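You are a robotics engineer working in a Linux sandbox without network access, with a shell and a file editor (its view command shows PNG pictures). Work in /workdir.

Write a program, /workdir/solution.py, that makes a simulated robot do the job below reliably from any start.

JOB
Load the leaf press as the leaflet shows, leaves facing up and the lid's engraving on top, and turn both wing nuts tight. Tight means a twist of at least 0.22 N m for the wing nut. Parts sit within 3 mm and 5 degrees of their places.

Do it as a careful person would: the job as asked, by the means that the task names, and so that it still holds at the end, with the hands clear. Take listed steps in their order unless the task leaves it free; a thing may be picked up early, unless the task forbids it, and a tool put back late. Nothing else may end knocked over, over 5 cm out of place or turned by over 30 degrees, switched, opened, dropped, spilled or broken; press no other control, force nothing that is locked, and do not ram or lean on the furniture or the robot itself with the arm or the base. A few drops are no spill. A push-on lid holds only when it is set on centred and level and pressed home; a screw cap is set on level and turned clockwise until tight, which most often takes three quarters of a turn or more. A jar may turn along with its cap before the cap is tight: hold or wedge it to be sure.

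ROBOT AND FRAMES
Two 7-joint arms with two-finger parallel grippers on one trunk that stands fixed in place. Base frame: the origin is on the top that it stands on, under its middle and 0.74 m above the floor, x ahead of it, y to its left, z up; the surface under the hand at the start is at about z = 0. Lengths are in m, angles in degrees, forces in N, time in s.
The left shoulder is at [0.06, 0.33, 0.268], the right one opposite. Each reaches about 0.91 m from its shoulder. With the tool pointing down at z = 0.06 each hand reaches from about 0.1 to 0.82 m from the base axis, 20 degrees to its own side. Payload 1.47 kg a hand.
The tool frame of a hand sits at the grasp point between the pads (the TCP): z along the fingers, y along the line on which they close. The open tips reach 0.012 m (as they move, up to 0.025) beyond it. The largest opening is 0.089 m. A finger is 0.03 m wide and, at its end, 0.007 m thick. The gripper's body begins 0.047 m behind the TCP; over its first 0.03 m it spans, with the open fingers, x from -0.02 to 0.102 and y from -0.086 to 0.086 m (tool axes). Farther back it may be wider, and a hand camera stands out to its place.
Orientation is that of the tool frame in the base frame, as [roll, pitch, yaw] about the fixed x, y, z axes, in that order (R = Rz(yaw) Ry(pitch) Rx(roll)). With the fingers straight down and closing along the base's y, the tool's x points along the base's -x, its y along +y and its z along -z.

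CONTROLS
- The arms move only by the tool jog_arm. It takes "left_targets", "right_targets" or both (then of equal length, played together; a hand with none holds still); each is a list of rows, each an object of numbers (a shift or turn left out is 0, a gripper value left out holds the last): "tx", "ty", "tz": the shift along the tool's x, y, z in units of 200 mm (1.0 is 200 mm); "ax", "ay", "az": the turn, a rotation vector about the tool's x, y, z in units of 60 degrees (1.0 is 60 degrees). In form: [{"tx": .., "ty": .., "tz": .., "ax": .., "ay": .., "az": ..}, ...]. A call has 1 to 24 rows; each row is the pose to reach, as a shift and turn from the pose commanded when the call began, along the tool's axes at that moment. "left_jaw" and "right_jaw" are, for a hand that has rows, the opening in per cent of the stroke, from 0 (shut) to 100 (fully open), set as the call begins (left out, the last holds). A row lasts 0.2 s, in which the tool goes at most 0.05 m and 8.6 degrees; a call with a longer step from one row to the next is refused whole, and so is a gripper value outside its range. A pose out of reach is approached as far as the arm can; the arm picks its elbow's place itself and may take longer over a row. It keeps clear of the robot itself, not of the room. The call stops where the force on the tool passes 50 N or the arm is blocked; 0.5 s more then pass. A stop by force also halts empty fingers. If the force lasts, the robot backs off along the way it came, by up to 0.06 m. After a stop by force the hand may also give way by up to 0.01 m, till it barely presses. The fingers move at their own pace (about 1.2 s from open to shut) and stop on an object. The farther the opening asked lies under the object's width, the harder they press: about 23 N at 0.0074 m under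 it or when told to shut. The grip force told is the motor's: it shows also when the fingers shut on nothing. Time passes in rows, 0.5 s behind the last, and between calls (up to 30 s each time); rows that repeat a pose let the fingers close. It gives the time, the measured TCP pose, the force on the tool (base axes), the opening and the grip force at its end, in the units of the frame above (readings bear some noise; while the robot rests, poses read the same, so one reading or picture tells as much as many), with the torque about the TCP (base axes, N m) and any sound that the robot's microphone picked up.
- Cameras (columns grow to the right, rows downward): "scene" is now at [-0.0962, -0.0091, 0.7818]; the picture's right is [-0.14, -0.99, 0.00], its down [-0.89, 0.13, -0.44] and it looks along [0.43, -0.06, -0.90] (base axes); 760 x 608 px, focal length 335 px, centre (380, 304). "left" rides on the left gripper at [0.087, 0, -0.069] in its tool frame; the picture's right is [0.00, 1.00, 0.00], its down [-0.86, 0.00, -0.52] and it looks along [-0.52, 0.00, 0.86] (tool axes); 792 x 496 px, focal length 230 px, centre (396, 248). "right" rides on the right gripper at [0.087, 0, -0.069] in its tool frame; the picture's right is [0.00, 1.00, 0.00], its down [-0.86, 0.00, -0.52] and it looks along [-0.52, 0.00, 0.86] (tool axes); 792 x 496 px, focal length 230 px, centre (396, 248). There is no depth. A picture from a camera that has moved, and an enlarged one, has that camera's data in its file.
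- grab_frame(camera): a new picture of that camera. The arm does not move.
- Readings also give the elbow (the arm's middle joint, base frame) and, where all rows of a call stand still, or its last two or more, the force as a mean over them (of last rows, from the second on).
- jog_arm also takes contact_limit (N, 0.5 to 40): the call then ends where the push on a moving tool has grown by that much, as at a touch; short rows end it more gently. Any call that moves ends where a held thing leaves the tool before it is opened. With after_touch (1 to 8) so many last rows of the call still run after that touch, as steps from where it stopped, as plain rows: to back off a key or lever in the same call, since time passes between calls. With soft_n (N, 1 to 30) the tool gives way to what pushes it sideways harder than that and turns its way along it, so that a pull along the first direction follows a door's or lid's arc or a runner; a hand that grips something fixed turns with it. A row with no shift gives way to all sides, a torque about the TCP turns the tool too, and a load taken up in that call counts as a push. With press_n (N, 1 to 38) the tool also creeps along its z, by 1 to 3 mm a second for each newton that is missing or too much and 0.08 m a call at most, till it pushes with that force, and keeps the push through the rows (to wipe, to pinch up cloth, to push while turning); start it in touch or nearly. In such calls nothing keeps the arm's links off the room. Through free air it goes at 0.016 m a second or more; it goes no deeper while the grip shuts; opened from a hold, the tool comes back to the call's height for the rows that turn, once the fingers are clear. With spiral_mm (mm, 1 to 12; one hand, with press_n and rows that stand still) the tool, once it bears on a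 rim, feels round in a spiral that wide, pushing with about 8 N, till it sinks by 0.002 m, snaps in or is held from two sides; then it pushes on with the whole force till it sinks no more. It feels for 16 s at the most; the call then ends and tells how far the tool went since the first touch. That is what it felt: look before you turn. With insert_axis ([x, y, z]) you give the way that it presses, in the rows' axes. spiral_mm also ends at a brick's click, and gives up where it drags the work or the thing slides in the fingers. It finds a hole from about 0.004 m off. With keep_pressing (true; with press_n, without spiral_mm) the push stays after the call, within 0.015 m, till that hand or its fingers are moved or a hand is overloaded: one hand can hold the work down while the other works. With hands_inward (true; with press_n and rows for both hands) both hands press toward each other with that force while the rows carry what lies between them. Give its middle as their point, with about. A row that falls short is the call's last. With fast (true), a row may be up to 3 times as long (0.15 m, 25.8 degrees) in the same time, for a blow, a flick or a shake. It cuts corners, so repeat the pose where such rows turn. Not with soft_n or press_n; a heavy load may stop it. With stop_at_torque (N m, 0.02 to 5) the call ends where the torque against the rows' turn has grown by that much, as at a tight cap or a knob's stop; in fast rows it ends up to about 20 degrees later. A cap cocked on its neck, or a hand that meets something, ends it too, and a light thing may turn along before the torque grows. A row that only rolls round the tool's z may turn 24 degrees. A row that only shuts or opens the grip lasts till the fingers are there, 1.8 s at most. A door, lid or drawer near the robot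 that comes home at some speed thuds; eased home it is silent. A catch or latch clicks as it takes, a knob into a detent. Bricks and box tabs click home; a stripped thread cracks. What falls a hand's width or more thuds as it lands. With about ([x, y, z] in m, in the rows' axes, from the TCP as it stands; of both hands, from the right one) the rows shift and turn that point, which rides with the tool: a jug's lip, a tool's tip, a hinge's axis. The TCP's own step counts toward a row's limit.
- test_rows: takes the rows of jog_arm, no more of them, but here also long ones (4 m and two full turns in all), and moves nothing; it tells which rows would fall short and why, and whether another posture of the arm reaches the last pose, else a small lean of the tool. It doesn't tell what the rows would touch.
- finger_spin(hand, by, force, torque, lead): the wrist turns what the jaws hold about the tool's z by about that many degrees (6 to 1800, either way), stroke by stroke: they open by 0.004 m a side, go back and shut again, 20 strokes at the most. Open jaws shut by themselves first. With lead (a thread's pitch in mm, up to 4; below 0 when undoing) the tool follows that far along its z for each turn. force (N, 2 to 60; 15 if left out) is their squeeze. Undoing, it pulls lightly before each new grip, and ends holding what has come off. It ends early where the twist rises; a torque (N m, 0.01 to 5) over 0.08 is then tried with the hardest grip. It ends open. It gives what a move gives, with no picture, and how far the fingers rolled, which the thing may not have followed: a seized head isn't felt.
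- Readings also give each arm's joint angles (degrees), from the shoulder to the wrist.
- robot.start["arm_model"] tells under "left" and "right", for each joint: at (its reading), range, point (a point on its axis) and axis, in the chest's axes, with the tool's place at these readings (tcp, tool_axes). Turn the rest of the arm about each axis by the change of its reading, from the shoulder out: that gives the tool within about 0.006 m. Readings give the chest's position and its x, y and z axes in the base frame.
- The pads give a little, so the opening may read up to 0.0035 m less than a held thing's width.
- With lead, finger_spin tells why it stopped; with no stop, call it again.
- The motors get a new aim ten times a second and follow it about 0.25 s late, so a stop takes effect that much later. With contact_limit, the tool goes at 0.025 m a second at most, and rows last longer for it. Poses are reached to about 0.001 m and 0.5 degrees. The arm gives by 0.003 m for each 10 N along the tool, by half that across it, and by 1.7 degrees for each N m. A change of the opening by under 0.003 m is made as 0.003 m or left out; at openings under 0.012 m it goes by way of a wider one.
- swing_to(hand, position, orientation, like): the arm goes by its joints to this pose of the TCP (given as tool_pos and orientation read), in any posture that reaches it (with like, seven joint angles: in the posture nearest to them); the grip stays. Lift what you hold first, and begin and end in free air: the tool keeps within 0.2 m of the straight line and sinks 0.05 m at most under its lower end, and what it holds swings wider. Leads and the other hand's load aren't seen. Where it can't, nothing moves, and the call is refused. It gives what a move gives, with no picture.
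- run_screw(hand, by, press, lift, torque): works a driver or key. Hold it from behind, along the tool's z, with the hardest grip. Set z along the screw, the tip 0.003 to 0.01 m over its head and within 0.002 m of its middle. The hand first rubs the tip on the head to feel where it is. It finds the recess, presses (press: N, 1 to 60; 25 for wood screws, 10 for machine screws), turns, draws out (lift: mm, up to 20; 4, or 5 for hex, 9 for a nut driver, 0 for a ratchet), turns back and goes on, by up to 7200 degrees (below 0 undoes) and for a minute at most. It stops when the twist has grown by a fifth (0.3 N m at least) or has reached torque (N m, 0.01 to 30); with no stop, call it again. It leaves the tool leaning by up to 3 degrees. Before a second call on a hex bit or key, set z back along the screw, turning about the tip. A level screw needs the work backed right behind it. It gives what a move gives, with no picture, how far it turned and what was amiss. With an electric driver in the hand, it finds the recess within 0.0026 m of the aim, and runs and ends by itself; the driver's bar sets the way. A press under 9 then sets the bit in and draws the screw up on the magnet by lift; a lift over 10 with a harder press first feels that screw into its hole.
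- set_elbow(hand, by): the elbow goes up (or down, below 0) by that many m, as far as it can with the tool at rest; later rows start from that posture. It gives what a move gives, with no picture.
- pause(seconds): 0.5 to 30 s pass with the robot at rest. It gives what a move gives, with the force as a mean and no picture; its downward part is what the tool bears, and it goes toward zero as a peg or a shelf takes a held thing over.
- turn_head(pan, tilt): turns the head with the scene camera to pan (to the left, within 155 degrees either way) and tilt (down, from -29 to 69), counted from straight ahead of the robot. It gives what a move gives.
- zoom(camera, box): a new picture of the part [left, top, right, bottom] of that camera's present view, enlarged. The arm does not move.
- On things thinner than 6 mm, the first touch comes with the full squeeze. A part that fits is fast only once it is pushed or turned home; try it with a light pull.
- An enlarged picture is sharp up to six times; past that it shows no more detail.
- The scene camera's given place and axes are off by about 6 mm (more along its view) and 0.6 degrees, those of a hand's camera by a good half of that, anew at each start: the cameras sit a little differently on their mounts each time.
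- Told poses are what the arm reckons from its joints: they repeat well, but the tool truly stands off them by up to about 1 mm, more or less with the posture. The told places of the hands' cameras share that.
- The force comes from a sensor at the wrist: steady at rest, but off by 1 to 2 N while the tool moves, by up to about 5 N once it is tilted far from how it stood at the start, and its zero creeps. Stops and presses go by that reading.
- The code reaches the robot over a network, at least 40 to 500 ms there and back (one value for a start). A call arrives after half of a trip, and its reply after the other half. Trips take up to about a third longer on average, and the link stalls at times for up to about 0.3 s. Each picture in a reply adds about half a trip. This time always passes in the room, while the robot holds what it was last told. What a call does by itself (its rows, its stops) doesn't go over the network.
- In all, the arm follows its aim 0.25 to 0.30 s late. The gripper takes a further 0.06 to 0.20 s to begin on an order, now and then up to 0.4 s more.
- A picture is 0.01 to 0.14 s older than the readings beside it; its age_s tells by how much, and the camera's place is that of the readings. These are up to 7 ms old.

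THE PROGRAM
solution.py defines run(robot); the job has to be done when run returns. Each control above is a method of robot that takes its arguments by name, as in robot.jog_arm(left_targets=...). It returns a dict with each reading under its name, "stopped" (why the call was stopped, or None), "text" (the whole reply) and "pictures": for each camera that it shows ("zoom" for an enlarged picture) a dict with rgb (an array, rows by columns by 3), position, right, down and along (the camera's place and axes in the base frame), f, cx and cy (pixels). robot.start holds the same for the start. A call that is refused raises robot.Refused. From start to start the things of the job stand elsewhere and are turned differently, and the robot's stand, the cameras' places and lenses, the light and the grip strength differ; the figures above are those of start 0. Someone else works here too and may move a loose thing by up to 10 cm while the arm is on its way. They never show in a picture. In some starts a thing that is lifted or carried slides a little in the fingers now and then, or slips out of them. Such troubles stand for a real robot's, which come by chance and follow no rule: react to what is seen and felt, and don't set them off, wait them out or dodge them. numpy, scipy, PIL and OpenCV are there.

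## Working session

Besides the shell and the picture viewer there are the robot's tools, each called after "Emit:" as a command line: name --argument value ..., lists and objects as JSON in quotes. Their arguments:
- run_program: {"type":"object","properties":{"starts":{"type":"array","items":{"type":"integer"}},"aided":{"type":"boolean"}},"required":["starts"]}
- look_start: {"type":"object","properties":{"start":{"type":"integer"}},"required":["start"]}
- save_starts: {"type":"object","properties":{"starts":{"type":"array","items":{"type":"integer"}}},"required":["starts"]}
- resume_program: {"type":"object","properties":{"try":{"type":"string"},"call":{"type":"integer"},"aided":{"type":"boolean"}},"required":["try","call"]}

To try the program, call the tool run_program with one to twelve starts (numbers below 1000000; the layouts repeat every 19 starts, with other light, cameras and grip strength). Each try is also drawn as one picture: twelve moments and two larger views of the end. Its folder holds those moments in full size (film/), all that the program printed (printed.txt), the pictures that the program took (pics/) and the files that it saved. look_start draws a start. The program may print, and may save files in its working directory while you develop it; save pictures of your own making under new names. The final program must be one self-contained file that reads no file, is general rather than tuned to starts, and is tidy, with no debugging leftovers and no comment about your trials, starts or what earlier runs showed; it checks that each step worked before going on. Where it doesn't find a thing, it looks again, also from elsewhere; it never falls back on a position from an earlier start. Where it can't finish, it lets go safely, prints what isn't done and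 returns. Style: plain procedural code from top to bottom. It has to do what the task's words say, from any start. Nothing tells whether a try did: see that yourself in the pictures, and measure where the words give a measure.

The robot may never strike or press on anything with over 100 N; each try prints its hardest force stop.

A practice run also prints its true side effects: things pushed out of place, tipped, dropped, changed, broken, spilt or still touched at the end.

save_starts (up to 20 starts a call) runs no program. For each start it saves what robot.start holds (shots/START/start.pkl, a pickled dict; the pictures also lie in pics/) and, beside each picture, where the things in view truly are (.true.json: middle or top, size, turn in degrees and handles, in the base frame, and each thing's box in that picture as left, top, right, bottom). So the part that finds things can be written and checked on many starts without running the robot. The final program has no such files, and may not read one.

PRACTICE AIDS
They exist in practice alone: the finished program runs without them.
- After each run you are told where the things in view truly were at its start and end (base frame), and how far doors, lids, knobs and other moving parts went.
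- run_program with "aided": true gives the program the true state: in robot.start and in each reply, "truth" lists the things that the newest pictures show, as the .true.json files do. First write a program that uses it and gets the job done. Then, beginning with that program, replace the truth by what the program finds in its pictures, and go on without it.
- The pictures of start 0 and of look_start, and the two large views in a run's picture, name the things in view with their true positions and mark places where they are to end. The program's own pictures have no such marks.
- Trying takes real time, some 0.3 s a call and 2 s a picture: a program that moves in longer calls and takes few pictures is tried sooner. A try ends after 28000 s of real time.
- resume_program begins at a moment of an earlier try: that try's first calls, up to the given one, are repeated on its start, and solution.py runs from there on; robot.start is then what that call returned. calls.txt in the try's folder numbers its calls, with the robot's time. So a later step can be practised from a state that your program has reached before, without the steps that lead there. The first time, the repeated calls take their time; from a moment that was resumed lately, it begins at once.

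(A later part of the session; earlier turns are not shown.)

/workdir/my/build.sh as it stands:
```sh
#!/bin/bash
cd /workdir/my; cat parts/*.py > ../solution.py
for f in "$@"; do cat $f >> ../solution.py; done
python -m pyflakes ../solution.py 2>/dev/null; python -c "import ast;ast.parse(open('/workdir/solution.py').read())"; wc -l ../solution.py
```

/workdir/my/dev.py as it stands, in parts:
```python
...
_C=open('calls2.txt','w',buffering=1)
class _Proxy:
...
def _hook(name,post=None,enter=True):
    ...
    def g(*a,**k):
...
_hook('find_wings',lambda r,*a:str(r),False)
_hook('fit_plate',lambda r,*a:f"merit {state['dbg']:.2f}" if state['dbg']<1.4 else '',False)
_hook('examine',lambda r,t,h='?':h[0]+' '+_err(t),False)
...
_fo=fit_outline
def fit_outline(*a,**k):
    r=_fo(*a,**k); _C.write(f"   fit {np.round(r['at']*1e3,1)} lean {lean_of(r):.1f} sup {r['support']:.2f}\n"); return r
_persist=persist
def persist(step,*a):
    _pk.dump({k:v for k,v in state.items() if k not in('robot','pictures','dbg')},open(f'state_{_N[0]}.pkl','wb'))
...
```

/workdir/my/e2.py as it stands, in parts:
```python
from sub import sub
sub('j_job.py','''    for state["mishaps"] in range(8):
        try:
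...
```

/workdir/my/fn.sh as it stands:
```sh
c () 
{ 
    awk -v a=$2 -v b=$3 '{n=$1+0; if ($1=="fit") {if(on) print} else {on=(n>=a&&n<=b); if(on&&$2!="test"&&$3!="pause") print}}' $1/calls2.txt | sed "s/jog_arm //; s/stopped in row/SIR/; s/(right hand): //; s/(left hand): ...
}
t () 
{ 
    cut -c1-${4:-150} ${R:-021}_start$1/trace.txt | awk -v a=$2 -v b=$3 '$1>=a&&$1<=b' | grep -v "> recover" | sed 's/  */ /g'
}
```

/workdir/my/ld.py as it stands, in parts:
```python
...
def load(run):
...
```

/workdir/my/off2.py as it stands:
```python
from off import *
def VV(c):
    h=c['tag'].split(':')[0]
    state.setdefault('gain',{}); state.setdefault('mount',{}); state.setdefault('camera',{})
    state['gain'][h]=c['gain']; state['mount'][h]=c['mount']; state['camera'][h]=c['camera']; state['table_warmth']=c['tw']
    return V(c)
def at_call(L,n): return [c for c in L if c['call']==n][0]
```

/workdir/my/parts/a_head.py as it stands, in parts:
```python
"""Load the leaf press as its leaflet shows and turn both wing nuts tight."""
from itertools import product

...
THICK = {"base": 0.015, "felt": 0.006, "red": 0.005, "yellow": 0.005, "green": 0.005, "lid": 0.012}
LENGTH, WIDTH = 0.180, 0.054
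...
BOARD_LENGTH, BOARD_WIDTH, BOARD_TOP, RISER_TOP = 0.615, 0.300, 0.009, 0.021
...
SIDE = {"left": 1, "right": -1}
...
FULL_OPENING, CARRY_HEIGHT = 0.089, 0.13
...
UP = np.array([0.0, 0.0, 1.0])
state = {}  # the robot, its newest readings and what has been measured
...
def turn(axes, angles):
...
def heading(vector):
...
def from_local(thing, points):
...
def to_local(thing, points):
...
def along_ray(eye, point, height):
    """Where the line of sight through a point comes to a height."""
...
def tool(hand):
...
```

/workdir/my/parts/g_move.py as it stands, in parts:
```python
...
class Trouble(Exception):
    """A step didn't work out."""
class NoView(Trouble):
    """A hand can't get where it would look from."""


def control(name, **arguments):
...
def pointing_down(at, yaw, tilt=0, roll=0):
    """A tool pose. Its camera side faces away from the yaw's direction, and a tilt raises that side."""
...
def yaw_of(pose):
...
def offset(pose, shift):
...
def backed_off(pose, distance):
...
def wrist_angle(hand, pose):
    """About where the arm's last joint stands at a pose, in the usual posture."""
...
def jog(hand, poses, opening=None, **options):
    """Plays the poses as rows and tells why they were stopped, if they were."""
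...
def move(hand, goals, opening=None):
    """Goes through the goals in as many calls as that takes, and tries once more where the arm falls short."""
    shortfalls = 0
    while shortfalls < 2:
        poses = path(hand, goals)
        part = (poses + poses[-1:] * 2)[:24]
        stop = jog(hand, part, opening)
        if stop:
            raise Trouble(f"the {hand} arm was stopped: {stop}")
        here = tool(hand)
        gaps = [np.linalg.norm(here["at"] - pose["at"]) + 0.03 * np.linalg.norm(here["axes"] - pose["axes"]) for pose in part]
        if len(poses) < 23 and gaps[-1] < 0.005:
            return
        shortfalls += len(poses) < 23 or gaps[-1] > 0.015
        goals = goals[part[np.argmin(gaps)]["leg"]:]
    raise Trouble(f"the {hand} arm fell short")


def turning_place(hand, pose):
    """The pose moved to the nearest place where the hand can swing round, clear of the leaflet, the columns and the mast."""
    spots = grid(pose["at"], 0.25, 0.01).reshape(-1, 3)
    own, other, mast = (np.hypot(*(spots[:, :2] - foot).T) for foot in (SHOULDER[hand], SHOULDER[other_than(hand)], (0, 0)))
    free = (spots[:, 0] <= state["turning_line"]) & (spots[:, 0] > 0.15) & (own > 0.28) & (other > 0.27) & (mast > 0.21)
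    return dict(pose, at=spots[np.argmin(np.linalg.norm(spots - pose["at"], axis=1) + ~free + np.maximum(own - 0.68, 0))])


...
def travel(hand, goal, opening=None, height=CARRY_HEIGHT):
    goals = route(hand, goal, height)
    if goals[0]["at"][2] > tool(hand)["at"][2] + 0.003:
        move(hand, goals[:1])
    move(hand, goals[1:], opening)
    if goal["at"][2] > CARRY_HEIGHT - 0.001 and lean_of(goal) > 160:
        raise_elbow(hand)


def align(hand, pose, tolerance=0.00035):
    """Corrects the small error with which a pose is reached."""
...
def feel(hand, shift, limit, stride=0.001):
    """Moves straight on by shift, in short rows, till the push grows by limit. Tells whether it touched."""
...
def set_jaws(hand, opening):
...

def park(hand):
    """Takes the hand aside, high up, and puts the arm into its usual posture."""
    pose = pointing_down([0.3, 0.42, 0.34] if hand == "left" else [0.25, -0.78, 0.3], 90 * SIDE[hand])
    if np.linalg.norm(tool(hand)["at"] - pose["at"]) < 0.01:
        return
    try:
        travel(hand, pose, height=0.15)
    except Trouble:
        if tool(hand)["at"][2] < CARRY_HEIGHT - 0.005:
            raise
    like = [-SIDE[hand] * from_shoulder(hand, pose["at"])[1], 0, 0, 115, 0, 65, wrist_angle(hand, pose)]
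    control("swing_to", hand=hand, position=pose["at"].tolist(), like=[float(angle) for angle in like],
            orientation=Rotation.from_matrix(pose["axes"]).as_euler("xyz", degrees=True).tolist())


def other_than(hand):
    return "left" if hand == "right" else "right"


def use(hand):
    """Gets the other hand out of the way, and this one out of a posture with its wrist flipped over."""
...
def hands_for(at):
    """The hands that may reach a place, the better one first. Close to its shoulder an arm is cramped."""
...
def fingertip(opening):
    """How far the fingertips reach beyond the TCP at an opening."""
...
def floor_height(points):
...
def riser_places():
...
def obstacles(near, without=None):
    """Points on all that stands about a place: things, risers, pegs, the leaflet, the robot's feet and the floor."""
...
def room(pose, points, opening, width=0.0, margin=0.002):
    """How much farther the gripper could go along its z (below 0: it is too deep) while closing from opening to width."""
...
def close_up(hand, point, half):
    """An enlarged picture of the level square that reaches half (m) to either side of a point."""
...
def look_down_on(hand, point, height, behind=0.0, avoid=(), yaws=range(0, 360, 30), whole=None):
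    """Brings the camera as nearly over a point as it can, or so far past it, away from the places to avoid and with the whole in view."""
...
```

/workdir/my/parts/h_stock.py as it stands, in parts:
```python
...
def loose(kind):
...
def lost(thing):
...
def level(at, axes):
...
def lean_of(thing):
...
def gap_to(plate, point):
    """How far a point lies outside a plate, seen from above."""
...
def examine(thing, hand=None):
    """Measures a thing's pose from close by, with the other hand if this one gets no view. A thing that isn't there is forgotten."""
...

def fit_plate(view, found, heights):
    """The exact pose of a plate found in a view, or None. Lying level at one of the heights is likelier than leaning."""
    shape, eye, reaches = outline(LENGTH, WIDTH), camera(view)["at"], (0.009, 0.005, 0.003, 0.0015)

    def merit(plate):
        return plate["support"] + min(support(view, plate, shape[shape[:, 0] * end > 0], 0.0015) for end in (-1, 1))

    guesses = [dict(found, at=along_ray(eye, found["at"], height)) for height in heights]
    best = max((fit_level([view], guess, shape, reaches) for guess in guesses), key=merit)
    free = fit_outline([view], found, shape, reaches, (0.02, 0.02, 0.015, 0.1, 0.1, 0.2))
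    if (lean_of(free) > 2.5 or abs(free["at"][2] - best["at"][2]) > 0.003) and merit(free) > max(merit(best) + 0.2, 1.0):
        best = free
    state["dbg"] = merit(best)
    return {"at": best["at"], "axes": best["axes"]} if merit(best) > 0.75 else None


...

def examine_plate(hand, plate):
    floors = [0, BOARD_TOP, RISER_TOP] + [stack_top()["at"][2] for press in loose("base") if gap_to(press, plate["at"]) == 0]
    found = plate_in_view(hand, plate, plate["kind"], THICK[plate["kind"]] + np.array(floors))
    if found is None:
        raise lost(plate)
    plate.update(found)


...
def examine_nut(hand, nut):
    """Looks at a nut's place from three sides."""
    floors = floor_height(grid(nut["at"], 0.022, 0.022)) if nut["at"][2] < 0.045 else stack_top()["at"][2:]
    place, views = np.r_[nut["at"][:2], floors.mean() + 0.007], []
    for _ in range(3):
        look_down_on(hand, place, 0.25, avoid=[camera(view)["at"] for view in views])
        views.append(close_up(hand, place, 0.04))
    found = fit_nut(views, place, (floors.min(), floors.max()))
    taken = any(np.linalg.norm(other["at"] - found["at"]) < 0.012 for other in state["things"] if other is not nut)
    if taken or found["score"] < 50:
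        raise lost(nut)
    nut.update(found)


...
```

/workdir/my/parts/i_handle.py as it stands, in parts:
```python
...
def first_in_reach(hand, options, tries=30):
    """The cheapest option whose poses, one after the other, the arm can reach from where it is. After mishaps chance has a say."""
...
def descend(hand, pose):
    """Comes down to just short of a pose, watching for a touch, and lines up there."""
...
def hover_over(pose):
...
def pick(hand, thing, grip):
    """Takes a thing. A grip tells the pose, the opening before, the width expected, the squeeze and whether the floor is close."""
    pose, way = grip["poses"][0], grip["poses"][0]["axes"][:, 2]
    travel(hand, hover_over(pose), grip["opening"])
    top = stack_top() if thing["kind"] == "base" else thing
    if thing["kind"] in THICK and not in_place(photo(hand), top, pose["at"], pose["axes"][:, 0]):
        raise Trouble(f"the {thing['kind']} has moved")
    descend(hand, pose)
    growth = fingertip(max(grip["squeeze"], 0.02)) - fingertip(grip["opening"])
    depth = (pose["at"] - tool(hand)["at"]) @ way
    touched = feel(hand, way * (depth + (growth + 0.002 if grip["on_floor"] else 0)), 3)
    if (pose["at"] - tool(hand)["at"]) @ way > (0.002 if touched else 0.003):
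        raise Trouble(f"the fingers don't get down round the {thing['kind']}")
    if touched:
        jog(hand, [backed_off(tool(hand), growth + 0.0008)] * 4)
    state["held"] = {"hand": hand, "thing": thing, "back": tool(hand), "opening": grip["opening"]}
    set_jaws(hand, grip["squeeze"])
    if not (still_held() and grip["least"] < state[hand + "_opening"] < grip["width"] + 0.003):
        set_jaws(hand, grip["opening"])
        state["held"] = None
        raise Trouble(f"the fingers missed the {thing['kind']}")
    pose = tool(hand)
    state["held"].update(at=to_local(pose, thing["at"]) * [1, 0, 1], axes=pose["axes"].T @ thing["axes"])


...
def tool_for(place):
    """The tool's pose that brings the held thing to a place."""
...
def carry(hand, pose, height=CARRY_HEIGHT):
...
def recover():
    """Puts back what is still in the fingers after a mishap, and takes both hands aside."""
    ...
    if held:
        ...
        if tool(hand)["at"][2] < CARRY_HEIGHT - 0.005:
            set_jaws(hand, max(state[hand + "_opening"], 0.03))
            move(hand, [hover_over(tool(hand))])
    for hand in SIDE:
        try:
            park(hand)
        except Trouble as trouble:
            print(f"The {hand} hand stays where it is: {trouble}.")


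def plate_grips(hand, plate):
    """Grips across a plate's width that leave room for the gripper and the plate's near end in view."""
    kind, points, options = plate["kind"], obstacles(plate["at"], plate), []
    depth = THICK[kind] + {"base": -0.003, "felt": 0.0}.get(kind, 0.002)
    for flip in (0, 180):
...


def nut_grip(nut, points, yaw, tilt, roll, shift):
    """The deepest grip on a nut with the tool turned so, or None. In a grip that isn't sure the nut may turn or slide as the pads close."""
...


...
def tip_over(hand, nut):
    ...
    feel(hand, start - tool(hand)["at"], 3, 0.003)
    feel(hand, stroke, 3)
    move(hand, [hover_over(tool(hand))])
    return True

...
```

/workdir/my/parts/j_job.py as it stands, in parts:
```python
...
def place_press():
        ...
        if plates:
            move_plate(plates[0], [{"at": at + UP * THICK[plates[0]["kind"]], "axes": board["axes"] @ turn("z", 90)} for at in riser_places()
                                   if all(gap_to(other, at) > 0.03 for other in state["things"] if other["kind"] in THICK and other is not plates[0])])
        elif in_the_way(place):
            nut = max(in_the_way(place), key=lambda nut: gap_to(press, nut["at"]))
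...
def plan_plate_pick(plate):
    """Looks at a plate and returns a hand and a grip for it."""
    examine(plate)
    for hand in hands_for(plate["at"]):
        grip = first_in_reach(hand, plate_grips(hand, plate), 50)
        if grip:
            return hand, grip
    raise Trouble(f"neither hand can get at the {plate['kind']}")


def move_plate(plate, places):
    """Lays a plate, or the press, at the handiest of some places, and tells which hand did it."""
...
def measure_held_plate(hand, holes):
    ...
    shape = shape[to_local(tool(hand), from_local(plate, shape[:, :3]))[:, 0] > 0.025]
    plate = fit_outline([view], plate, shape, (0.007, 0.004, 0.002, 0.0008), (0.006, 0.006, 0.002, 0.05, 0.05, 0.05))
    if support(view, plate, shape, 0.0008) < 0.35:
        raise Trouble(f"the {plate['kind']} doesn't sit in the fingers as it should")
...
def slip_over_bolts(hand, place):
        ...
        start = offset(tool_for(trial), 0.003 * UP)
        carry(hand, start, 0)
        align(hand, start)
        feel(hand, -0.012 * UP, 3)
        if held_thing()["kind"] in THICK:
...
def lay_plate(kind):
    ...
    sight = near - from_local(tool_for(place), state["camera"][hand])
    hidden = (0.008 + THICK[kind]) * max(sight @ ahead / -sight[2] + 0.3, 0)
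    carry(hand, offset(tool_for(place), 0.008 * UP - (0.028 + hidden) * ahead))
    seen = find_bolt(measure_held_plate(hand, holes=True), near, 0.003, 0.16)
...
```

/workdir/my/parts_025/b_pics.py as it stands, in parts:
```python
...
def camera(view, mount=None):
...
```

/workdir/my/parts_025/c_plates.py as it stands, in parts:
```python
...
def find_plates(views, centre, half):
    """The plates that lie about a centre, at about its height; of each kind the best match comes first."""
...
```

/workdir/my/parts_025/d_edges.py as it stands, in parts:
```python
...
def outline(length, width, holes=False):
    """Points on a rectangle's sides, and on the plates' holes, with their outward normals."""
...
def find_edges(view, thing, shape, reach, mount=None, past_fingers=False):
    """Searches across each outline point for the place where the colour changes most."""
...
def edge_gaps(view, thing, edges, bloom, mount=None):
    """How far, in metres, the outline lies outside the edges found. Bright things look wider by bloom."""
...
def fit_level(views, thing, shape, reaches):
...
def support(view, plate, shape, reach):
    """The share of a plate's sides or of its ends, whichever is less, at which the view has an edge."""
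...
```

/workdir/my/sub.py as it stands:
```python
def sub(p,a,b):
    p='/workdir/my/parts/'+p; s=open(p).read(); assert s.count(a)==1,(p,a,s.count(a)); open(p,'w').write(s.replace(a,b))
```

View /workdir/my/m.png

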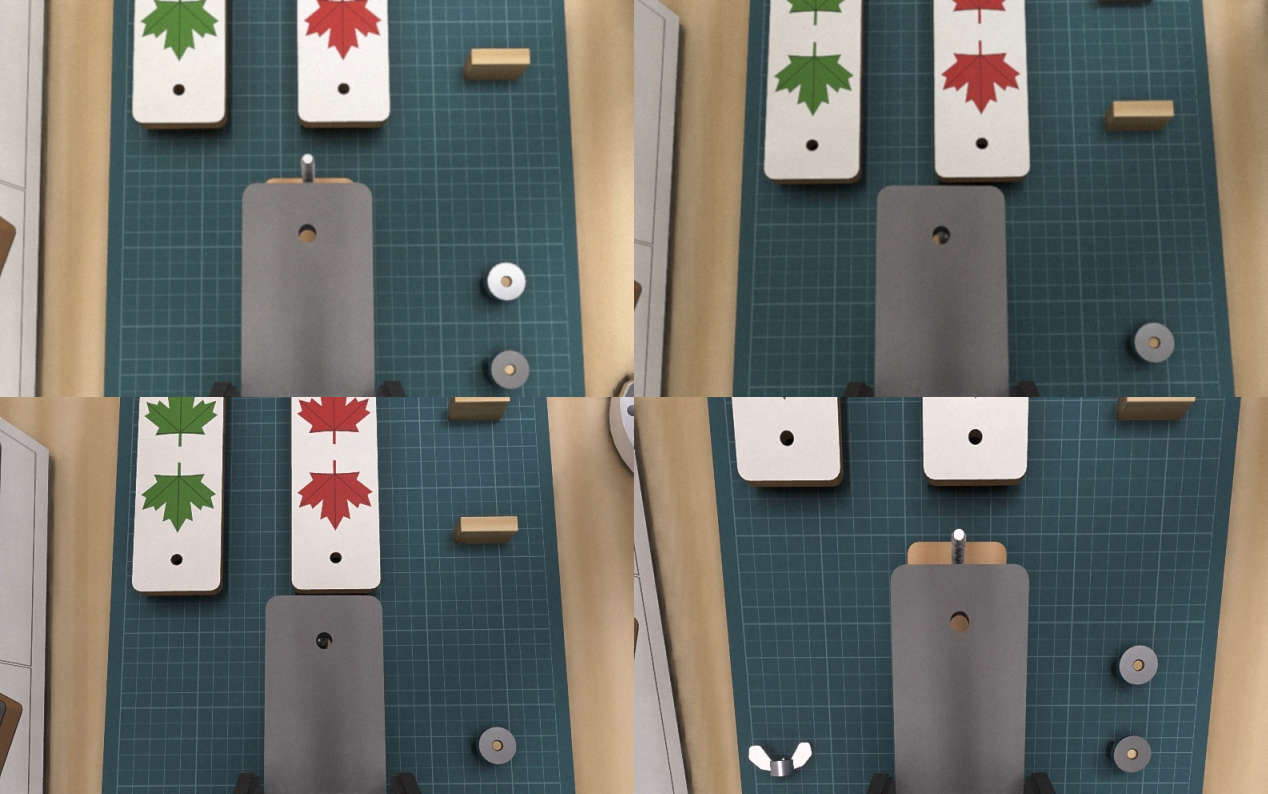

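```bash
cd /workdir/my; python - <<'E'
import pickle,numpy as np
np.set_printoptions(precision=1,suppress=True)
O=pickle.load(open('t40_027_start21.pkl','rb'))+pickle.load(open('t40_027_start29.pkl','rb'))
for run,call,kind,first,ep,R in O:
    if (run[-2:],call) in (('26',177),('26',261),('29',399)):
        print(run,call,ep)
        for r in R: print('   ',r[0],round(r[1],2),round(r[2],2),round(r[3],1))
E
grep -n "pick l felt\|pick r felt" ../runs/027_start26/trace.txt; . fn.sh; cd ../runs; c 027_start26 170 178
```

```text
027_start26 177 [ 0.9 -0.6  0.8]
    [ 0.6 -0.6  2.2] 0.52 0.66 1.5
    [ 0.6 -0.6  2.3] 0.52 0.66 1.6
    [ 0.6 -0.6  2.3] 0.52 0.66 1.6
    [ 0.4 -0.6  2.4] 0.52 0.66 1.7
    [ 0.5 -0.6  2.2] 0.48 0.66 1.5
    [-4.3 -2.3  5.8] 0.65 0.64 7.6
    [ 4.4 -0.6  3. ] 0.33 0.53 4.1
    [ 4.1 -0.6  4.5] 0.21 0.51 4.9
027_start26 261 [3.8 0.2 2.9]
    [2.2 0.1 1.9] 0.47 0.81 1.9
    [4.2 0.  3.2] 0.07 0.65 0.4
    [2.2 0.1 1.9] 0.47 0.81 1.9
    [1.9 0.  2.8] 0.47 0.81 1.9
    [2.  0.  2.6] 0.47 0.81 1.9
    [1.7 0.  3.4] 0.47 0.81 2.2
    [13.2  0.1  8.6] 0.4 0.65 11.0
    [12.9  0.1  9.5] 0.4 0.65 11.2
027_start29 399 [2.7 0.5 3.2]
    [2.4 0.6 2.7] 0.8 0.95 0.6
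    [2.4 0.6 2.7] 0.87 0.95 0.6
    [2.4 0.6 2.7] 0.87 0.95 0.6
    [2.  0.6 3.7] 0.87 0.95 0.9
    [2.1 0.6 3.5] 0.87 0.95 0.8
    [1.7 0.7 4.5] 0.8 0.95 1.7
    [8.4 0.5 5.7] 0.13 0.59 6.2
    [8.  0.5 6.8] 0.13 0.61 6.4
40: 173  321.6   = pick l felt [ 0.2  0.  21.6] yaw -270 lean 34 o 0.05 g 2.7
104: 424  776.9   = pick l felt [-0.2 -0.  16.3] yaw 90 lean 0 o 0.0504 g 2.3
171 317.6 left n3 {cl: 6} [227.8,-273.6,48.4] [-179.7,-34.0,-90.1] F[-0.4,0.3,-0.3] T0.06 o0.068 g0.2 J[-67,-42,139,110,94,27,-88]  
172 320.0 left n6 {cl: 3} [227.4,-276.5,44.7] [-179.7,-34.0,-90.1] F[-0.3,0.2,-0.1] T0.04 o0.068 g0.0 J[-68,-43,139,109,95,27,-88]  
173 321.6 left n1 {'left_jaw': 55} [227.5,-276.4,44.8] [-179.7,-34.0,-90.1] F[-0.2,0.3,0.3] T0.04 o0.05 g2.7 J[-68,-43,139,109,95,27,-88]  
174 323.6 left n5 {} [228.1,-276.1,129.0] [-179.7,-34.0,-90.1] F[-0.4,0.3,-0.4] T0.04 o0.05 g2.7 J[-61,-33,132,112,77,28,-73]  
175 326.7 left n10 {} [346.7,-23.9,104.7] [-179.8,-34.2,-90.4] F[-0.2,0.3,-0.3] T0.04 o0.05 g2.3 J[-63,-4,110,144,75,27,-109]  
   fit [346.6 -36.7  85.7] lean 0.1 sup 0.66
178 331.0 left n4 {} [346.8,-60.1,100.9] [-179.8,-34.1,-90.4] F[-0.3,0.4,-0.4] T0.04 o0.05 g2.3 J[-65,-15,114,138,83,33,-109]  
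```

```bash
cd /workdir/runs; grep -h -A3 "= fit_plate" 027_start*/trace.txt | grep -E "fit_plate|examine" | sed 's/  */ /g' | cut -c1-140 | head -70; grep -c "= examine . \(felt\|red\|yellow\|green\|lid\|base\)" 027_start*/trace.txt | tr '\n' ' '
```

```text
 66 123.8 = fit_plate merit 1.40
 68 123.8 = examine ? base [ 117.6 -138.1 15. ] yaw 80.3 lean 0.0 | err [ 0.6 -0.1] yaw 0.3 tilt 0 z [0.0, 0.064]
 141 258.7 = fit_plate merit 0.87
 141 258.7 = examine ? felt [ 227.6 -288.6 27. ] yaw 90.0 lean 0.0 | err [ 0.6 -1.6] yaw -0.0 tilt 0 z [0.021, 0.027]
 511 829.5 = fit_plate merit 1.36
 513 829.5 = examine l base [346.1 -74.7 24. ] yaw 90.0 lean 0.0 | err [ 0.1 -0.7] yaw 0.0 tilt 0 z [0.009, 0.073]
 798 1367.1 = fit_plate merit 1.37
 799 1367.1 = examine l base [351. -75.2 24. ] yaw 87.1 lean 0.0 | err [ 1. -0.2] yaw 0.1 tilt 0 z [0.009, 0.073]
 133 206.6 = fit_plate merit 0.87
 133 206.6 = examine ? felt [ 226.6 -287.8 27. ] yaw 90.0 lean 0.0 | err [-0.4 -0.8] yaw -0.0 tilt 0 z [0.021, 0.027]
 300 433.8 = fit_plate merit 1.00
 302 433.8 = examine l base [345. -75.9 24. ] yaw 90.2 lean 0.0 | err [-1. -0.9] yaw 0.2 tilt 0 z [0.009, 0.073]
 425 597.0 = fit_plate merit 1.26
 427 597.0 = examine l base [345.3 -75.6 24. ] yaw 90.2 lean 0.0 | err [-0.7 -0.6] yaw 0.2 tilt 0 z [0.009, 0.073]
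 786 1131.1 = fit_plate merit 1.14
 787 1131.1 = examine l base [386.9 -86.1 24. ] yaw 58.3 lean 0.0 | err [-0.1 -0.1] yaw 0.3 tilt 0 z [0.009, 0.073]
 161 304.1 = fit_plate merit 0.87
 161 304.1 = examine ? felt [ 227.5 -288.6 27. ] yaw 90.0 lean 0.0 | err [ 0.5 -1.6] yaw -0.0 tilt 0 z [0.021, 0.027]
 613 1103.4 = fit_plate merit 1.18
 615 1103.4 = examine l base [346.4 -91.3 24. ] yaw 89.9 lean 0.0 | err [ 0.4 -0.3] yaw -0.1 tilt 0 z [0.009, 0.073]
 703 1259.3 = fit_plate merit 1.18
 705 1259.3 = examine l base [346.6 -91.6 24. ] yaw 89.9 lean 0.0 | err [ 0.6 -0.6] yaw -0.1 tilt 0 z [0.009, 0.073]
 886 1650.4 = fit_plate merit 1.22
 887 1650.4 = examine l base [351.3 -92.6 24. ] yaw 85.0 lean 0.0 | err [ 0.3 -0.6] yaw -0.0 tilt 0 z [0.009, 0.073]
 159 245.4 = fit_plate merit 0.87
 159 245.4 = examine ? felt [ 224.7 -292.5 27. ] yaw 87.7 lean 0.0 | err [-0.3 -1.5] yaw -0.3 tilt 0 z [0.021, 0.027]
 308 485.4 = fit_plate merit 1.02
 308 485.4 = examine ? felt [433.2 115. 27. ] yaw 89.7 lean 0.0 | err [ 0.2 -0. ] yaw -0.3 tilt 0 z [0.021, 0.027]
 444 678.3 = fit_plate merit 1.28
 446 678.3 = examine l base [355.1 -96.4 24. ] yaw 89.7 lean 0.0 | err [ 0.1 -0.4] yaw -0.3 tilt 0 z [0.009, 0.073]
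 139 229.8 = fit_plate merit 0.87
 139 229.8 = examine ? felt [ 236.9 -328.7 27. ] yaw 90.2 lean 0.0 | err [-0.1 -1.7] yaw 0.2 tilt 0 z [0.021, 0.027]
 113 162.8 = fit_plate merit 0.87
 113 162.8 = examine ? felt [ 231.7 -320.9 27. ] yaw 90.2 lean 0.0 | err [-0.3 -0.9] yaw 0.2 tilt 0 z [0.021, 0.027]
 157 232.9 = fit_plate merit 1.23
 157 232.9 = examine ? felt [ 261.3 -258.6 25.4] yaw 90.7 lean 16.4 | err [ 1.3 -1.6] yaw 0.7 tilt 19 z [0.009, 0.032]
 163 245.4 = fit_plate merit 1.23
 163 245.4 = examine ? felt [ 261.3 -258.4 25. ] yaw 90.7 lean 16.2 | err [ 1.3 -1.4] yaw 0.7 tilt 19 z [0.009, 0.032]
 169 258.0 = fit_plate merit 1.26
 169 258.0 = examine ? felt [ 261.2 -258.6 25.1] yaw 90.7 lean 16.2 | err [ 1.2 -1.6] yaw 0.7 tilt 19 z [0.009, 0.032]
 175 270.7 = fit_plate merit 1.21
 175 270.7 = examine ? felt [ 261.5 -258.7 25.4] yaw 90.7 lean 16.4 | err [ 1.5 -1.7] yaw 0.7 tilt 19 z [0.009, 0.032]
 181 283.6 = fit_plate merit 1.21
 181 283.6 = examine ? felt [ 261.3 -258.6 25.1] yaw 90.7 lean 16.2 | err [ 1.3 -1.6] yaw 0.7 tilt 19 z [0.009, 0.032]
 187 296.4 = fit_plate merit 1.22
 187 296.4 = examine ? felt [ 261.3 -258.6 25.3] yaw 90.6 lean 16.4 | err [ 1.3 -1.6] yaw 0.6 tilt 19 z [0.009, 0.032]
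 66 121.1 = fit_plate merit 1.27
 68 121.1 = examine ? base [ 121. -132.7 15. ] yaw 84.7 lean 0.0 | err [-0. 0.3] yaw -0.3 tilt 0 z [0.0, 0.064]
 318 494.0 = fit_plate merit 1.39
 320 494.0 = examine l base [325.5 -74.4 24. ] yaw 90.4 lean 0.0 | err [-0.5 -0.4] yaw -0.6 tilt 0 z [0.009, 0.073]
 443 676.4 = fit_plate merit 1.36
 445 676.4 = examine l base [325.6 -74.6 24. ] yaw 90.4 lean 0.0 | err [-0.4 -0.6] yaw -0.6 tilt 0 z [0.009, 0.073]
 183 325.0 = fit_plate merit 0.49
 187 333.1 = examine ? red [ 329.6 -322. 29.3] yaw 90.1 lean 34.2 | err [-1.4 -0. ] yaw 0.1 tilt 35 z [0.009, 0.044]
 194 348.8 = fit_plate merit 1.08
 194 348.8 = examine ? red [ 323.4 -326. 34.3] yaw 89.9 lean 3.7 | err [-7.6 -4. ] yaw -0.1 tilt 35 z [0.009, 0.044]
 216 388.9 = fit_plate merit 0.38
 220 397.2 = examine ? red [ 329.4 -322. 29.2] yaw 90.1 lean 34.2 | err [-1.6 0. ] yaw 0.1 tilt 35 z [0.009, 0.044]
 227 413.0 = fit_plate merit 0.41
 231 421.1 = examine ? red [ 329.7 -322. 29.2] yaw 90.1 lean 34.2 | err [-1.3 -0. ] yaw 0.1 tilt 35 z [0.009, 0.044]
 238 436.1 = fit_plate merit 1.18
 238 436.1 = examine ? red [ 323.4 -326.1 34. ] yaw 89.9 lean 3.6 | err [-7.6 -4.1] yaw -0.1 tilt 35 z [0.009, 0.044]
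027_start21/trace.txt:28 027_start22/trace.txt:19 027_start23/trace.txt:22 027_start25/trace.txt:25 027_start26/trace.txt:26 027_start29/trace.txt:25 027_start31/trace.txt:22 027_start32/trace.txt:24 027_start33/trace.txt:10 027_start35/trace.txt:23 027_start36/trace.txt:12 027_start37/trace.txt:22 
```

```bash
cd /workdir/my; cp -r parts parts_027; cat > e1.py <<'E'
from sub import sub
import re
for f in ('g_move.py','h_stock.py'):
    p='parts/'+f; s=open(p).read().replace('NoView','OutOfReach'); open(p,'w').write(s)
sub('g_move.py','''"""A hand can't get where it would look from."""''','''"""An arm can't get where it should."""''')
sub('g_move.py','''    raise Trouble(f"the {hand} arm fell short")
''','''    raise OutOfReach(f"the {hand} arm fell short")


def lift(hand, pose):
    """Goes up to a pose. An arm that is cramped on the way gets its elbow up, and the hand comes a little forward."""
    try:
        move(hand, [pose])
    except OutOfReach:
        control("set_elbow", hand=hand, by=0.3)
        move(hand, [offset(pose, [0.04, 0, 0])])
''')
sub('g_move.py','''    return dict(pose, at=spots[np.argmin(np.linalg.norm(spots - pose["at"], axis=1) + ~free + np.maximum(own - 0.68, 0))])
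''','''    spot = spots[np.argmin(np.linalg.norm(spots - pose["at"], axis=1) + ~free + np.maximum(own - 0.68, 0))]
    return dict(pose, at=spot) if state["held"] and state["held"]["thing"]["kind"] in THICK else pointing_down(spot, yaw_of(pose))
''')
sub('g_move.py','''        move(hand, goals[:1])
    move(hand, goals[1:], opening)''','''        lift(hand, goals[0])
    move(hand, goals[1:], opening)''')
s=open('parts/g_move.py').read()
a=s.index('def park(hand):'); b=s.index('def other_than')
s=s[:a]+'''def park(hand):
    """Takes the hand aside, high up, and puts the arm into its usual posture."""
    pose = pointing_down([0.3, 0.42, 0.34] if hand == "left" else [0.25, -0.78, 0.3], 90 * SIDE[hand])
    like = [15, -48, -20, 134, -15, 92, -90] if hand == "left" else [25, -25, -83, 103, -26, 80, -145]
    if np.linalg.norm(tool(hand)["at"] - pose["at"]) < 0.01 and state[hand + "_joint angles"][5] > 0:
        return
    try:
        travel(hand, pose, height=0.15)
    except Trouble:
        if tool(hand)["at"][2] < CARRY_HEIGHT - 0.005:
            raise
    for _ in range(5):
        with suppress(Trouble):
            return control("swing_to", hand=hand, position=pose["at"].tolist(), like=like,
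                           orientation=Rotation.from_matrix(pose["axes"]).as_euler("xyz", degrees=True).tolist())
    if np.linalg.norm(tool(hand)["at"] - pose["at"]) > 0.01:
        raise OutOfReach(f"the {hand} hand can't be taken aside")


'''+s[b:]
open('parts/g_move.py','w').write(s)
sub('a_head.py','from itertools import product','from contextlib import suppress\nfrom itertools import product')
# recover / tip_over / pick
sub('i_handle.py','''            set_jaws(hand, max(state[hand + "_opening"], 0.03))
            move(hand, [hover_over(tool(hand))])
    for hand in SIDE:
        try:
            park(hand)''','''            set_jaws(hand, max(state[hand + "_opening"], 0.03))
            with suppress(Trouble):
                lift(hand, hover_over(tool(hand)))
    for hand in SIDE:
        try:
            park(hand)''')
sub('i_handle.py','''    feel(hand, stroke, 3)
    move(hand, [hover_over(tool(hand))])''','''    feel(hand, stroke, 3)
    move(hand, [offset(tool(hand), 0.03 * UP)])
    lift(hand, hover_over(option["poses"][0]))''')
sub('i_handle.py','''    set_jaws(hand, grip["squeeze"])
''','''    set_jaws(hand, grip["squeeze"])
    control("pause", seconds=0.6)
''')
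# held plate
sub('j_job.py','''    plate = fit_outline([view], plate, shape, (0.007, 0.004, 0.002, 0.0008), (0.006, 0.006, 0.002, 0.05, 0.05, 0.05))
''','''    starts = [(plate, (0.0016, 0.0008))] + [(offset(plate, tool(hand)["axes"] @ [x, 0, z]), (0.005, 0.003, 0.0015, 0.0008))
                                            for x in (0, -0.006, 0.006) for z in (0, 0.005)]
    fits = [fit_outline([view], start, shape, reaches, (0.006, 0.006, 0.002, 0.05, 0.05, 0.05)) for start, reaches in starts]
    plate = max(fits, key=lambda fit: 2 * fit["support"] + support(view, fit, shape, 0.0008) - 30 * np.linalg.norm(fit["at"] - plate["at"]))
''')
sub('j_job.py','''        carry(hand, start, 0)
        align(hand, start)
        feel(hand, -0.012 * UP, 3)''','''        carry(hand, start, start["at"][2])
        align(hand, start)
        feel(hand, -0.012 * UP, 3)''')
sub('j_job.py','''    hidden = (0.008 + THICK[kind]) * max(sight @ ahead / -sight[2] + 0.3, 0)
    carry(hand, offset(tool_for(place), 0.008 * UP - (0.028 + hidden) * ahead))''','''    hidden = (0.015 + THICK[kind]) * max(sight @ ahead / -sight[2] + 0.3, 0)
    carry(hand, offset(tool_for(place), 0.015 * UP - (0.028 + hidden) * ahead))''')
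E
python e1.py; ./build.sh; cd ../runs; . ../my/fn.sh; R=027;  t 36 160 245; t 33 128 160
```

```text
1833 ../solution.py
 163 289.0 = pick r red [ 0.3 0. 15.3] yaw -269 lean 0 o 0.0539 g 18.0
 165 296.2 STOP stopped in row 24 (right hand): the held thing left the tool; the commanded pose is now the measured one
 165 296.2 !! load_layer the right arm was stopped: stopped in row 24 (right hand): the held thing left the tool; the commanded pose is now the mea
 169 306.1 > load_layer 2
 179 315.2 = sightings red [320, -322, 26]:0.37
 179 315.2 > move_plate red
 183 325.0 = fit_plate merit 0.49
 187 333.1 = examine ? red [ 329.6 -322. 29.3] yaw 90.1 lean 34.2 | err [-1.4 -0. ] yaw 0.1 tilt 35 z [0.009, 0.044]
 187 333.1 = first_in_reach right none of 0
 187 333.1 = first_in_reach left none of 0
 187 333.1 !! move_plate neither hand can get at the red
 189 341.0 > load_layer 2
 189 341.0 > move_plate red
 194 348.8 = fit_plate merit 1.08
 194 348.8 = examine ? red [ 323.4 -326. 34.3] yaw 89.9 lean 3.7 | err [-7.6 -4. ] yaw -0.1 tilt 35 z [0.009, 0.044]
 194 348.8 = first_in_reach right none of 0
 194 348.8 = first_in_reach left none of 0
 194 348.8 !! move_plate neither hand can get at the red
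 196 356.4 > load_layer 2
 196 356.4 > move_plate red
 201 364.4 !! examine the red isn't where it was
 203 371.6 > load_layer 2
 212 379.4 = sightings red [320, -322, 26]:0.37
 212 379.4 > move_plate red
 216 388.9 = fit_plate merit 0.38
 220 397.2 = examine ? red [ 329.4 -322. 29.2] yaw 90.1 lean 34.2 | err [-1.6 0. ] yaw 0.1 tilt 35 z [0.009, 0.044]
 220 397.2 = first_in_reach right none of 0
 220 397.2 = first_in_reach left none of 0
 220 397.2 !! move_plate neither hand can get at the red
 222 405.1 > load_layer 2
 222 405.1 > move_plate red
 227 413.0 = fit_plate merit 0.41
 231 421.1 = examine ? red [ 329.7 -322. 29.2] yaw 90.1 lean 34.2 | err [-1.3 -0. ] yaw 0.1 tilt 35 z [0.009, 0.044]
 231 421.1 = first_in_reach right none of 0
 231 421.1 = first_in_reach left none of 0
 231 421.1 !! move_plate neither hand can get at the red
 233 428.3 > load_layer 2
 233 428.3 > move_plate red
 238 436.1 = fit_plate merit 1.18
 238 436.1 = examine ? red [ 323.4 -326.1 34. ] yaw 89.9 lean 3.6 | err [-7.6 -4.1] yaw -0.1 tilt 35 z [0.009, 0.044]
 238 436.1 = first_in_reach right none of 0
 238 436.1 = first_in_reach left none of 0
 238 436.1 !! move_plate neither hand can get at the red
 240 443.5 > load_layer 2
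 240 443.5 > move_plate red
 245 451.2 = examine ? red [ 330. -322.4 29.4] yaw 90.2 lean 34.3 | err [-1. -0.4] yaw 0.2 tilt 35 z [0.009, 0.044]
 245 451.2 = first_in_reach right none of 0
 245 451.2 = first_in_reach left none of 0
 245 451.2 !! move_plate neither hand can get at the red
 130 181.3 = pick l felt [ 0.5 -0. 20.5] yaw -270 lean 24 o 0.0504 g 3.0
 132 184.6 STOP stopped in row 5 (left hand): the held thing left the tool; the commanded pose is now the measured one
 132 184.6 !! load_layer the left arm was stopped: stopped in row 5 (left hand): the held thing left the tool; the commanded pose is now the measur
 136 195.8 > load_layer 1
 145 204.0 = sightings felt [425, 105, 27]:0.98 [263, -256, 27]:0.96 [425, 86, 60]:0.91 [273, -246, 60]:0.83
 150 215.3 = examine ? felt [ 261.9 -256. 23.7] yaw 89.9 lean 17.4 | err [1.9 1. ] yaw -0.1 tilt 19 z [0.009, 0.032]
 150 215.3 = first_in_reach right none of 0
 150 215.3 = first_in_reach left none of 0
 150 215.3 !! load_layer neither hand can get at the felt
 153 226.7 > load_layer 1
 157 232.9 = fit_plate merit 1.23
 157 232.9 = examine ? felt [ 261.3 -258.6 25.4] yaw 90.7 lean 16.4 | err [ 1.3 -1.6] yaw 0.7 tilt 19 z [0.009, 0.032]
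 157 232.9 = first_in_reach right none of 0
 157 232.9 = first_in_reach left none of 0
 157 232.9 !! load_layer neither hand can get at the felt
 159 239.2 > load_layer 1
```

```bash
cd /workdir/my; cat > e2.py <<'E'
from sub import sub
s=open('parts/h_stock.py').read()
a=s.index('def fit_plate('); b=s.index('def examine_plate')
s=s[:a]+'''def merit(view, plate):
    """Up to 2: how well a view bears out a plate's outline as a whole, and its worse half."""
    shape = outline(LENGTH, WIDTH)
    gaps = edge_gaps(view, plate, find_edges(view, plate, shape, 0.0015), 0)
    return np.sum(np.abs(gaps) < 0.0006) / len(shape) + min(support(view, plate, shape[shape[:, 0] * end > 0], 0.0015) for end in (-1, 1))


def fit_leaning(views, found, eye):
    """The pose in which a plate that may lean any way, found roughly from an eye, suits several views best."""
    shape, leeway = outline(LENGTH, WIDTH), (0.02, 0.02, 0.015, 0.2, 0.2, 0.2)
    fits = [{"at": along_ray(eye, found["at"], height), "axes": found["axes"] @ turn("xy", (roll, pitch))}
            for height, roll, pitch in product((0.02, 0.04, 0.06), (-50, -25, 0, 25, 50), (-10, 0, 10))]
    for part, reaches, count in ((shape[::3], (0.009, 0.005), 12), (shape, (0.005, 0.003, 0.0015), 1)):
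        fits = sorted((fit_outline(views, fit, part, reaches, leeway) for fit in fits), key=lambda fit: -fit["support"])[:count]
    return fits[0]


def plate_in_view(hand, plate, kind, heights, yaws=range(0, 360, 30)):
    """The pose of the plate at a place, or None. Unless it plainly lies level at one of the heights, it is looked at from more sides."""
    whole, views, sighted, fits = from_local(plate, [(x, y, 0) for x in (-0.108, 0.108) for y in (-0.04, 0.04)]), [], [], []
    while len(views) < (3 if sighted else 2):
        try:
            look_down_on(hand, plate["at"], 0.23, 0.05, [camera(view)["at"] for view in views], yaws, whole)
        except OutOfReach:
            if not views:
                raise
            break
        view = close_up(hand, plate["at"], 0.13)
        views.append(view)
        for found in find_plates([view], plate["at"], 0.16):
            if found["kind"] == kind and np.linalg.norm(found["at"] - plate["at"]) < 0.045:
                sighted.append((found, camera(view)["at"]))
                fits += [fit_level([view], dict(found, at=along_ray(camera(view)["at"], found["at"], height)), outline(LENGTH, WIDTH),
                                   (0.009, 0.005, 0.003, 0.0015)) for height in heights]
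        best = max(fits, key=lambda fit: merit(view, fit), default=None)
        if best and merit(view, best) > 1.35:
            return {"at": best["at"], "axes": best["axes"]}
    if not sighted:
        return None
    leaning = fit_leaning(views, *max(sighted, key=lambda sighting: sighting[0]["score"]))
    best = max([*fits, leaning], key=lambda fit: np.mean([merit(view, fit) for view in views]) - 0.15 * (fit is leaning))
    state["dbg"] = [round(merit(view, best), 2) for view in views]
    return {"at": best["at"], "axes": best["axes"]} if max(merit(view, best) for view in views) > 0.75 else None


'''+s[b:]
open('parts/h_stock.py','w').write(s)
E
python e2.py; ./build.sh; cat > t42.py <<'E'
from off2 import *
import time
def go(run,calls,kind,name):
    L=load(run); cs=[[c for c in L if c['call']<=n][-1] for n in calls]; views=[VV(c) for c in cs]
    tr=min([t for c in cs for t in c['truth'] if name in t['name']],key=lambda t:-t['tilt']); P=np.array(tr['centre']); P[2]=0.027
    print(run,tr,[np.round(camera(v)['at'],3) for v in views])
    S=[(f,camera(v)['at']) for v in views for f in find_plates([v],P,0.16) if f['kind']==kind and np.linalg.norm(f['at']-P)<0.045]
    t=time.time(); f=fit_leaning(views,*max(S,key=lambda s:s[0]['score']))
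    print(len(S),np.round((f['at']-THICK[kind]/2*f['axes'][:,2]-tr['centre'])*1e3,1),round(lean_of(f),1),f['support'],[round(merit(v,f),2) for v in views],time.time()-t)
go('027_start36',[183,187],'red','red'); go('027_start36',[194,187],'red','red');go('027_start36',[194,183],'red','red'); go('027_start36',[194,201,183],'red','red')
go('027_start33',[150,157],'felt','felt')
E
python t42.py
```

```text
1848 ../solution.py
027_start36 {'name': 'red leaf blotter', 'centre': [0.331, -0.322, 0.026], 'size': [0.18, 0.054, 0.005], 'yaw': 90.0, 'tilt': 35, 'foot_top_z': [0.009, 0.044]} [array([ 0.37 , -0.319,  0.259]), array([ 0.292, -0.279,  0.26 ])]
2 [ 0.  -0.6  0.7] 34.6 0.9776785714285714 [np.float64(2.0), np.float64(1.68)] 2.8210325241088867
027_start36 {'name': 'red leaf blotter', 'centre': [0.331, -0.322, 0.026], 'size': [0.18, 0.054, 0.005], 'yaw': 90.0, 'tilt': 35, 'foot_top_z': [0.009, 0.044]} [array([ 0.381, -0.32 ,  0.262]), array([ 0.292, -0.279,  0.26 ])]
2 [ 0.  -0.2  0.8] 34.7 1.0 [np.float64(2.0), np.float64(2.0)] 2.3563482761383057
027_start36 {'name': 'red leaf blotter', 'centre': [0.331, -0.322, 0.026], 'size': [0.18, 0.054, 0.005], 'yaw': 90.0, 'tilt': 35, 'foot_top_z': [0.009, 0.044]} [array([ 0.381, -0.32 ,  0.262]), array([ 0.37 , -0.319,  0.259])]
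2 [-5.  -8.2 17.1] 5.9 0.65625 [np.float64(1.03), np.float64(1.24)] 3.4726831912994385
027_start36 {'name': 'red leaf blotter', 'centre': [0.331, -0.322, 0.026], 'size': [0.18, 0.054, 0.005], 'yaw': 90.0, 'tilt': 35, 'foot_top_z': [0.009, 0.044]} [array([ 0.381, -0.32 ,  0.262]), array([ 0.375, -0.323,  0.267]), array([ 0.37 , -0.319,  0.259])]
3 [-4.8 -8.5 17.8] 6.5 0.6398809523809524 [np.float64(1.1), np.float64(1.26), np.float64(0.92)] 4.6894872188568115
027_start33 {'name': 'felt pad', 'centre': [0.26, -0.257, 0.021], 'size': [0.18, 0.054, 0.006], 'yaw': -90.0, 'tilt': 19, 'foot_top_z': [0.009, 0.032]} [array([ 0.262, -0.304,  0.252]), array([ 0.221, -0.231,  0.248])]
2 [1.8 0.2 0.8] 19.3 0.6339285714285714 [np.float64(1.13), np.float64(1.33)] 2.975423812866211
```

```bash
cd /workdir/my; cat > e3.py <<'E'
from sub import sub
sub('i_handle.py','''def nut_grip(nut,''','''def free_risers(plate):
    """The places on the risers at which no other plate lies."""
    others = [other for other in state["things"] if other["kind"] in THICK and other is not plate]
    return [dict(plate, at=at + UP * THICK[plate["kind"]], axes=state["board"]["axes"] @ turn("z", 90))
            for at in riser_places() if all(gap_to(other, at) > 0.03 for other in others)]


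def drag_goals(hand, plate):
    """Where a plate may be slid to lie flat and free: back onto the risers that it leans on, or straight off whatever is under it."""
    flat, points = level(plate["at"], plate["axes"]), obstacles(plate["at"], plate)
    raised = to_local(flat, points[points[:, 2] > floor_height(points) + 0.002])[:, :2]
    half = np.array([LENGTH / 2, WIDTH / 2 - 0.003])
    goals = [place for place in free_risers(plate) if plate["at"][2] > BOARD_TOP + THICK[plate["kind"]] + 0.003
             and all(gap_to(plate, at) < 0.018 for at in from_local(place, [(-0.045, 0, 0), (0.045, 0, 0)]))]
    beneath = np.all(np.abs(raised) < half + 0.006, 1)
    for way in ((0, 1), (0, -1), (1, 0), (-1, 0)):
        for shift in np.outer(np.arange(0.015, 0.11, 0.005), way):
            inside, at = np.all(np.abs(raised - shift) < half, 1), from_local(flat, [*shift, 0])
            goal = dict(plate, at=np.r_[at[:2], floor_height(at) + THICK[plate["kind"]]], axes=flat["axes"])
            if np.any(inside & ~beneath):
                break
            if not inside.any() and plate_grips(hand, plate, goal):
                goals.append(offset(goal, 0.1 * (goal["at"] - plate["at"]) * [1, 1, 0]))
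                break
    return goals


def drag_free(plate):
    """Slides a plate that can't be gripped where it is, under the shut fingertips."""
    points, pull = obstacles(plate["at"], plate), state["board"]["at"] - plate["at"]
    for hand in hands_for(plate["at"]):
        options = []
        for goal, across, flip in product(drag_goals(hand, plate), (0, -0.012, 0.012), (0, 180)):
            yaw, touch = heading(plate["axes"][:, 0]) + flip, from_local(plate, [0, across, 0])
            shift = (goal["at"] - plate["at"]) * [1, 1, 0]
            rise = 0.007 * np.tan(np.radians(min(lean_of(plate), 65)))
            poses = [pointing_down(at + UP * fingertip(0), yaw) for at in (touch + rise * UP, np.r_[touch[:2], goal["at"][2]] + shift)]
            if min(room(pose, points, 0.0) for pose in poses) > 0:
                options.append({"poses": poses, "shift": shift, "cost": (np.linalg.norm(shift) - 2 * shift @ pull + abs(across)) / 0.02
                                + abs(wrist_angle(hand, poses[0])) / 150})
        option = first_in_reach(hand, options)
        if option:
            break
    else:
        raise Trouble(f"neither hand can get at the {plate['kind']}")
    start, end = option["poses"]
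    travel(hand, hover_over(start), 0.0)
    descend(hand, backed_off(start, 0.008))
    if not feel(hand, -0.024 * UP, 2):
        raise lost(plate)
    for press in loose("base"):
        press["seen_by"] = None
    start = tool(hand)
    jog(hand, [offset(start, (end["at"] - start["at"]) * min(row / 22, 1)) for row in range(1, 25)], press_n=4)
    plate["at"] = plate["at"] + option["shift"]
    lift(hand, hover_over(tool(hand)))


def nut_grip(nut,''')
sub('i_handle.py','''def plate_grips(hand, plate):
    """Grips across a plate's width that leave room for the gripper and the plate's near end in view."""
    kind, points, options = plate["kind"], obstacles(plate["at"], plate), []
''','''def plate_grips(hand, thing, plate):
    """Grips across the width of a thing, lying as the plate does, that leave room for the gripper and the near end in view."""
    kind, points, options = plate["kind"], obstacles(plate["at"], thing), []
''')
sub('j_job.py','''    examine(plate)
    for hand in hands_for(plate["at"]):
        grip = first_in_reach(hand, plate_grips(hand, plate), 50)
        if grip:
            return hand, grip
    raise Trouble(f"neither hand can get at the {plate['kind']}")
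''','''    for _ in range(3):
        examine(plate)
        for hand in hands_for(plate["at"]):
            grip = first_in_reach(hand, plate_grips(hand, plate, plate), 50)
            if grip:
                return hand, grip
        drag_free(plate)
    raise Trouble(f"the {plate['kind']} doesn't come free")
''')
sub('j_job.py','''            move_plate(plates[0], [{"at": at + UP * THICK[plates[0]["kind"]], "axes": board["axes"] @ turn("z", 90)} for at in riser_places()
                                   if all(gap_to(other, at) > 0.03 for other in state["things"] if other["kind"] in THICK and other is not plates[0])])
''','''            move_plate(plates[0], free_risers(plates[0]))
''')
sub('h_stock.py','''    state["dbg"] = [round(merit(view, best), 2) for view in views]
''','')
s=open('dev.py').read()
s=s.replace('''_hook('fit_plate',lambda r,*a:f"merit {state['dbg']:.2f}" if state['dbg']<1.4 else '',False)''','''_hook('fit_leaning',lambda r,vs,*a:f"{np.round(r['at']*1e3)} lean {lean_of(r):.0f} merit {[round(float(merit(v,r)),2) for v in vs]}",False)
_hook('drag_goals',lambda r,h,p:f"{[np.round((g['at']-p['at'])*1e3).tolist() for g in r]}",False)
_hook('drag_free')''')
s=s.replace('''def fit_outline(*a,**k):
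    r=_fo(*a,**k); _C.write(f"   fit {np.round(r['at']*1e3,1)} lean {lean_of(r):.1f} sup {r['support']:.2f}\\n"); return r
''','')
open('dev.py','w').write(s)
E
python e3.py; cd ../runs; ls 027_start36/*.pkl 027_start33/*.pkl; cd ../my; python mkres.py 027_start36 169 "(load_layer,2)" 2>&1 | tail -1; grep -n "^16[3-9] \|^17[0-9] " ../runs/027_start36/calls.txt | head
```

```text
027_start33/log.pkl
027_start33/state_0.pkl
027_start33/state_26.pkl
027_start33/state_53.pkl
027_start36/log.pkl
027_start36/state_0.pkl
027_start36/state_152.pkl
027_start36/state_26.pkl
027_start36/state_52.pkl
FileNotFoundError: [Errno 2] No such file or directory: '/workdir/runs/027_start36/state_169.pkl'
163:163 289.0 s jog_arm
164:164 290.8 s jog_arm
165:165 296.2 s jog_arm
166:166 297.6 s pause
167:167 299.0 s jog_arm
168:168 303.0 s jog_arm
169:169 306.1 s swing_to
170:170 306.4 s test_rows
171:171 310.6 s jog_arm
172:172 312.3 s set_elbow
```

```bash
cd /workdir/my; python mkres.py 027_start36 152 "(load_layer,2)"; sed -i 's/_N\[0\]=152/_N[0]=169/' res.py; ./build.sh dev.py res.py
```

```text
2007 ../solution.py
```

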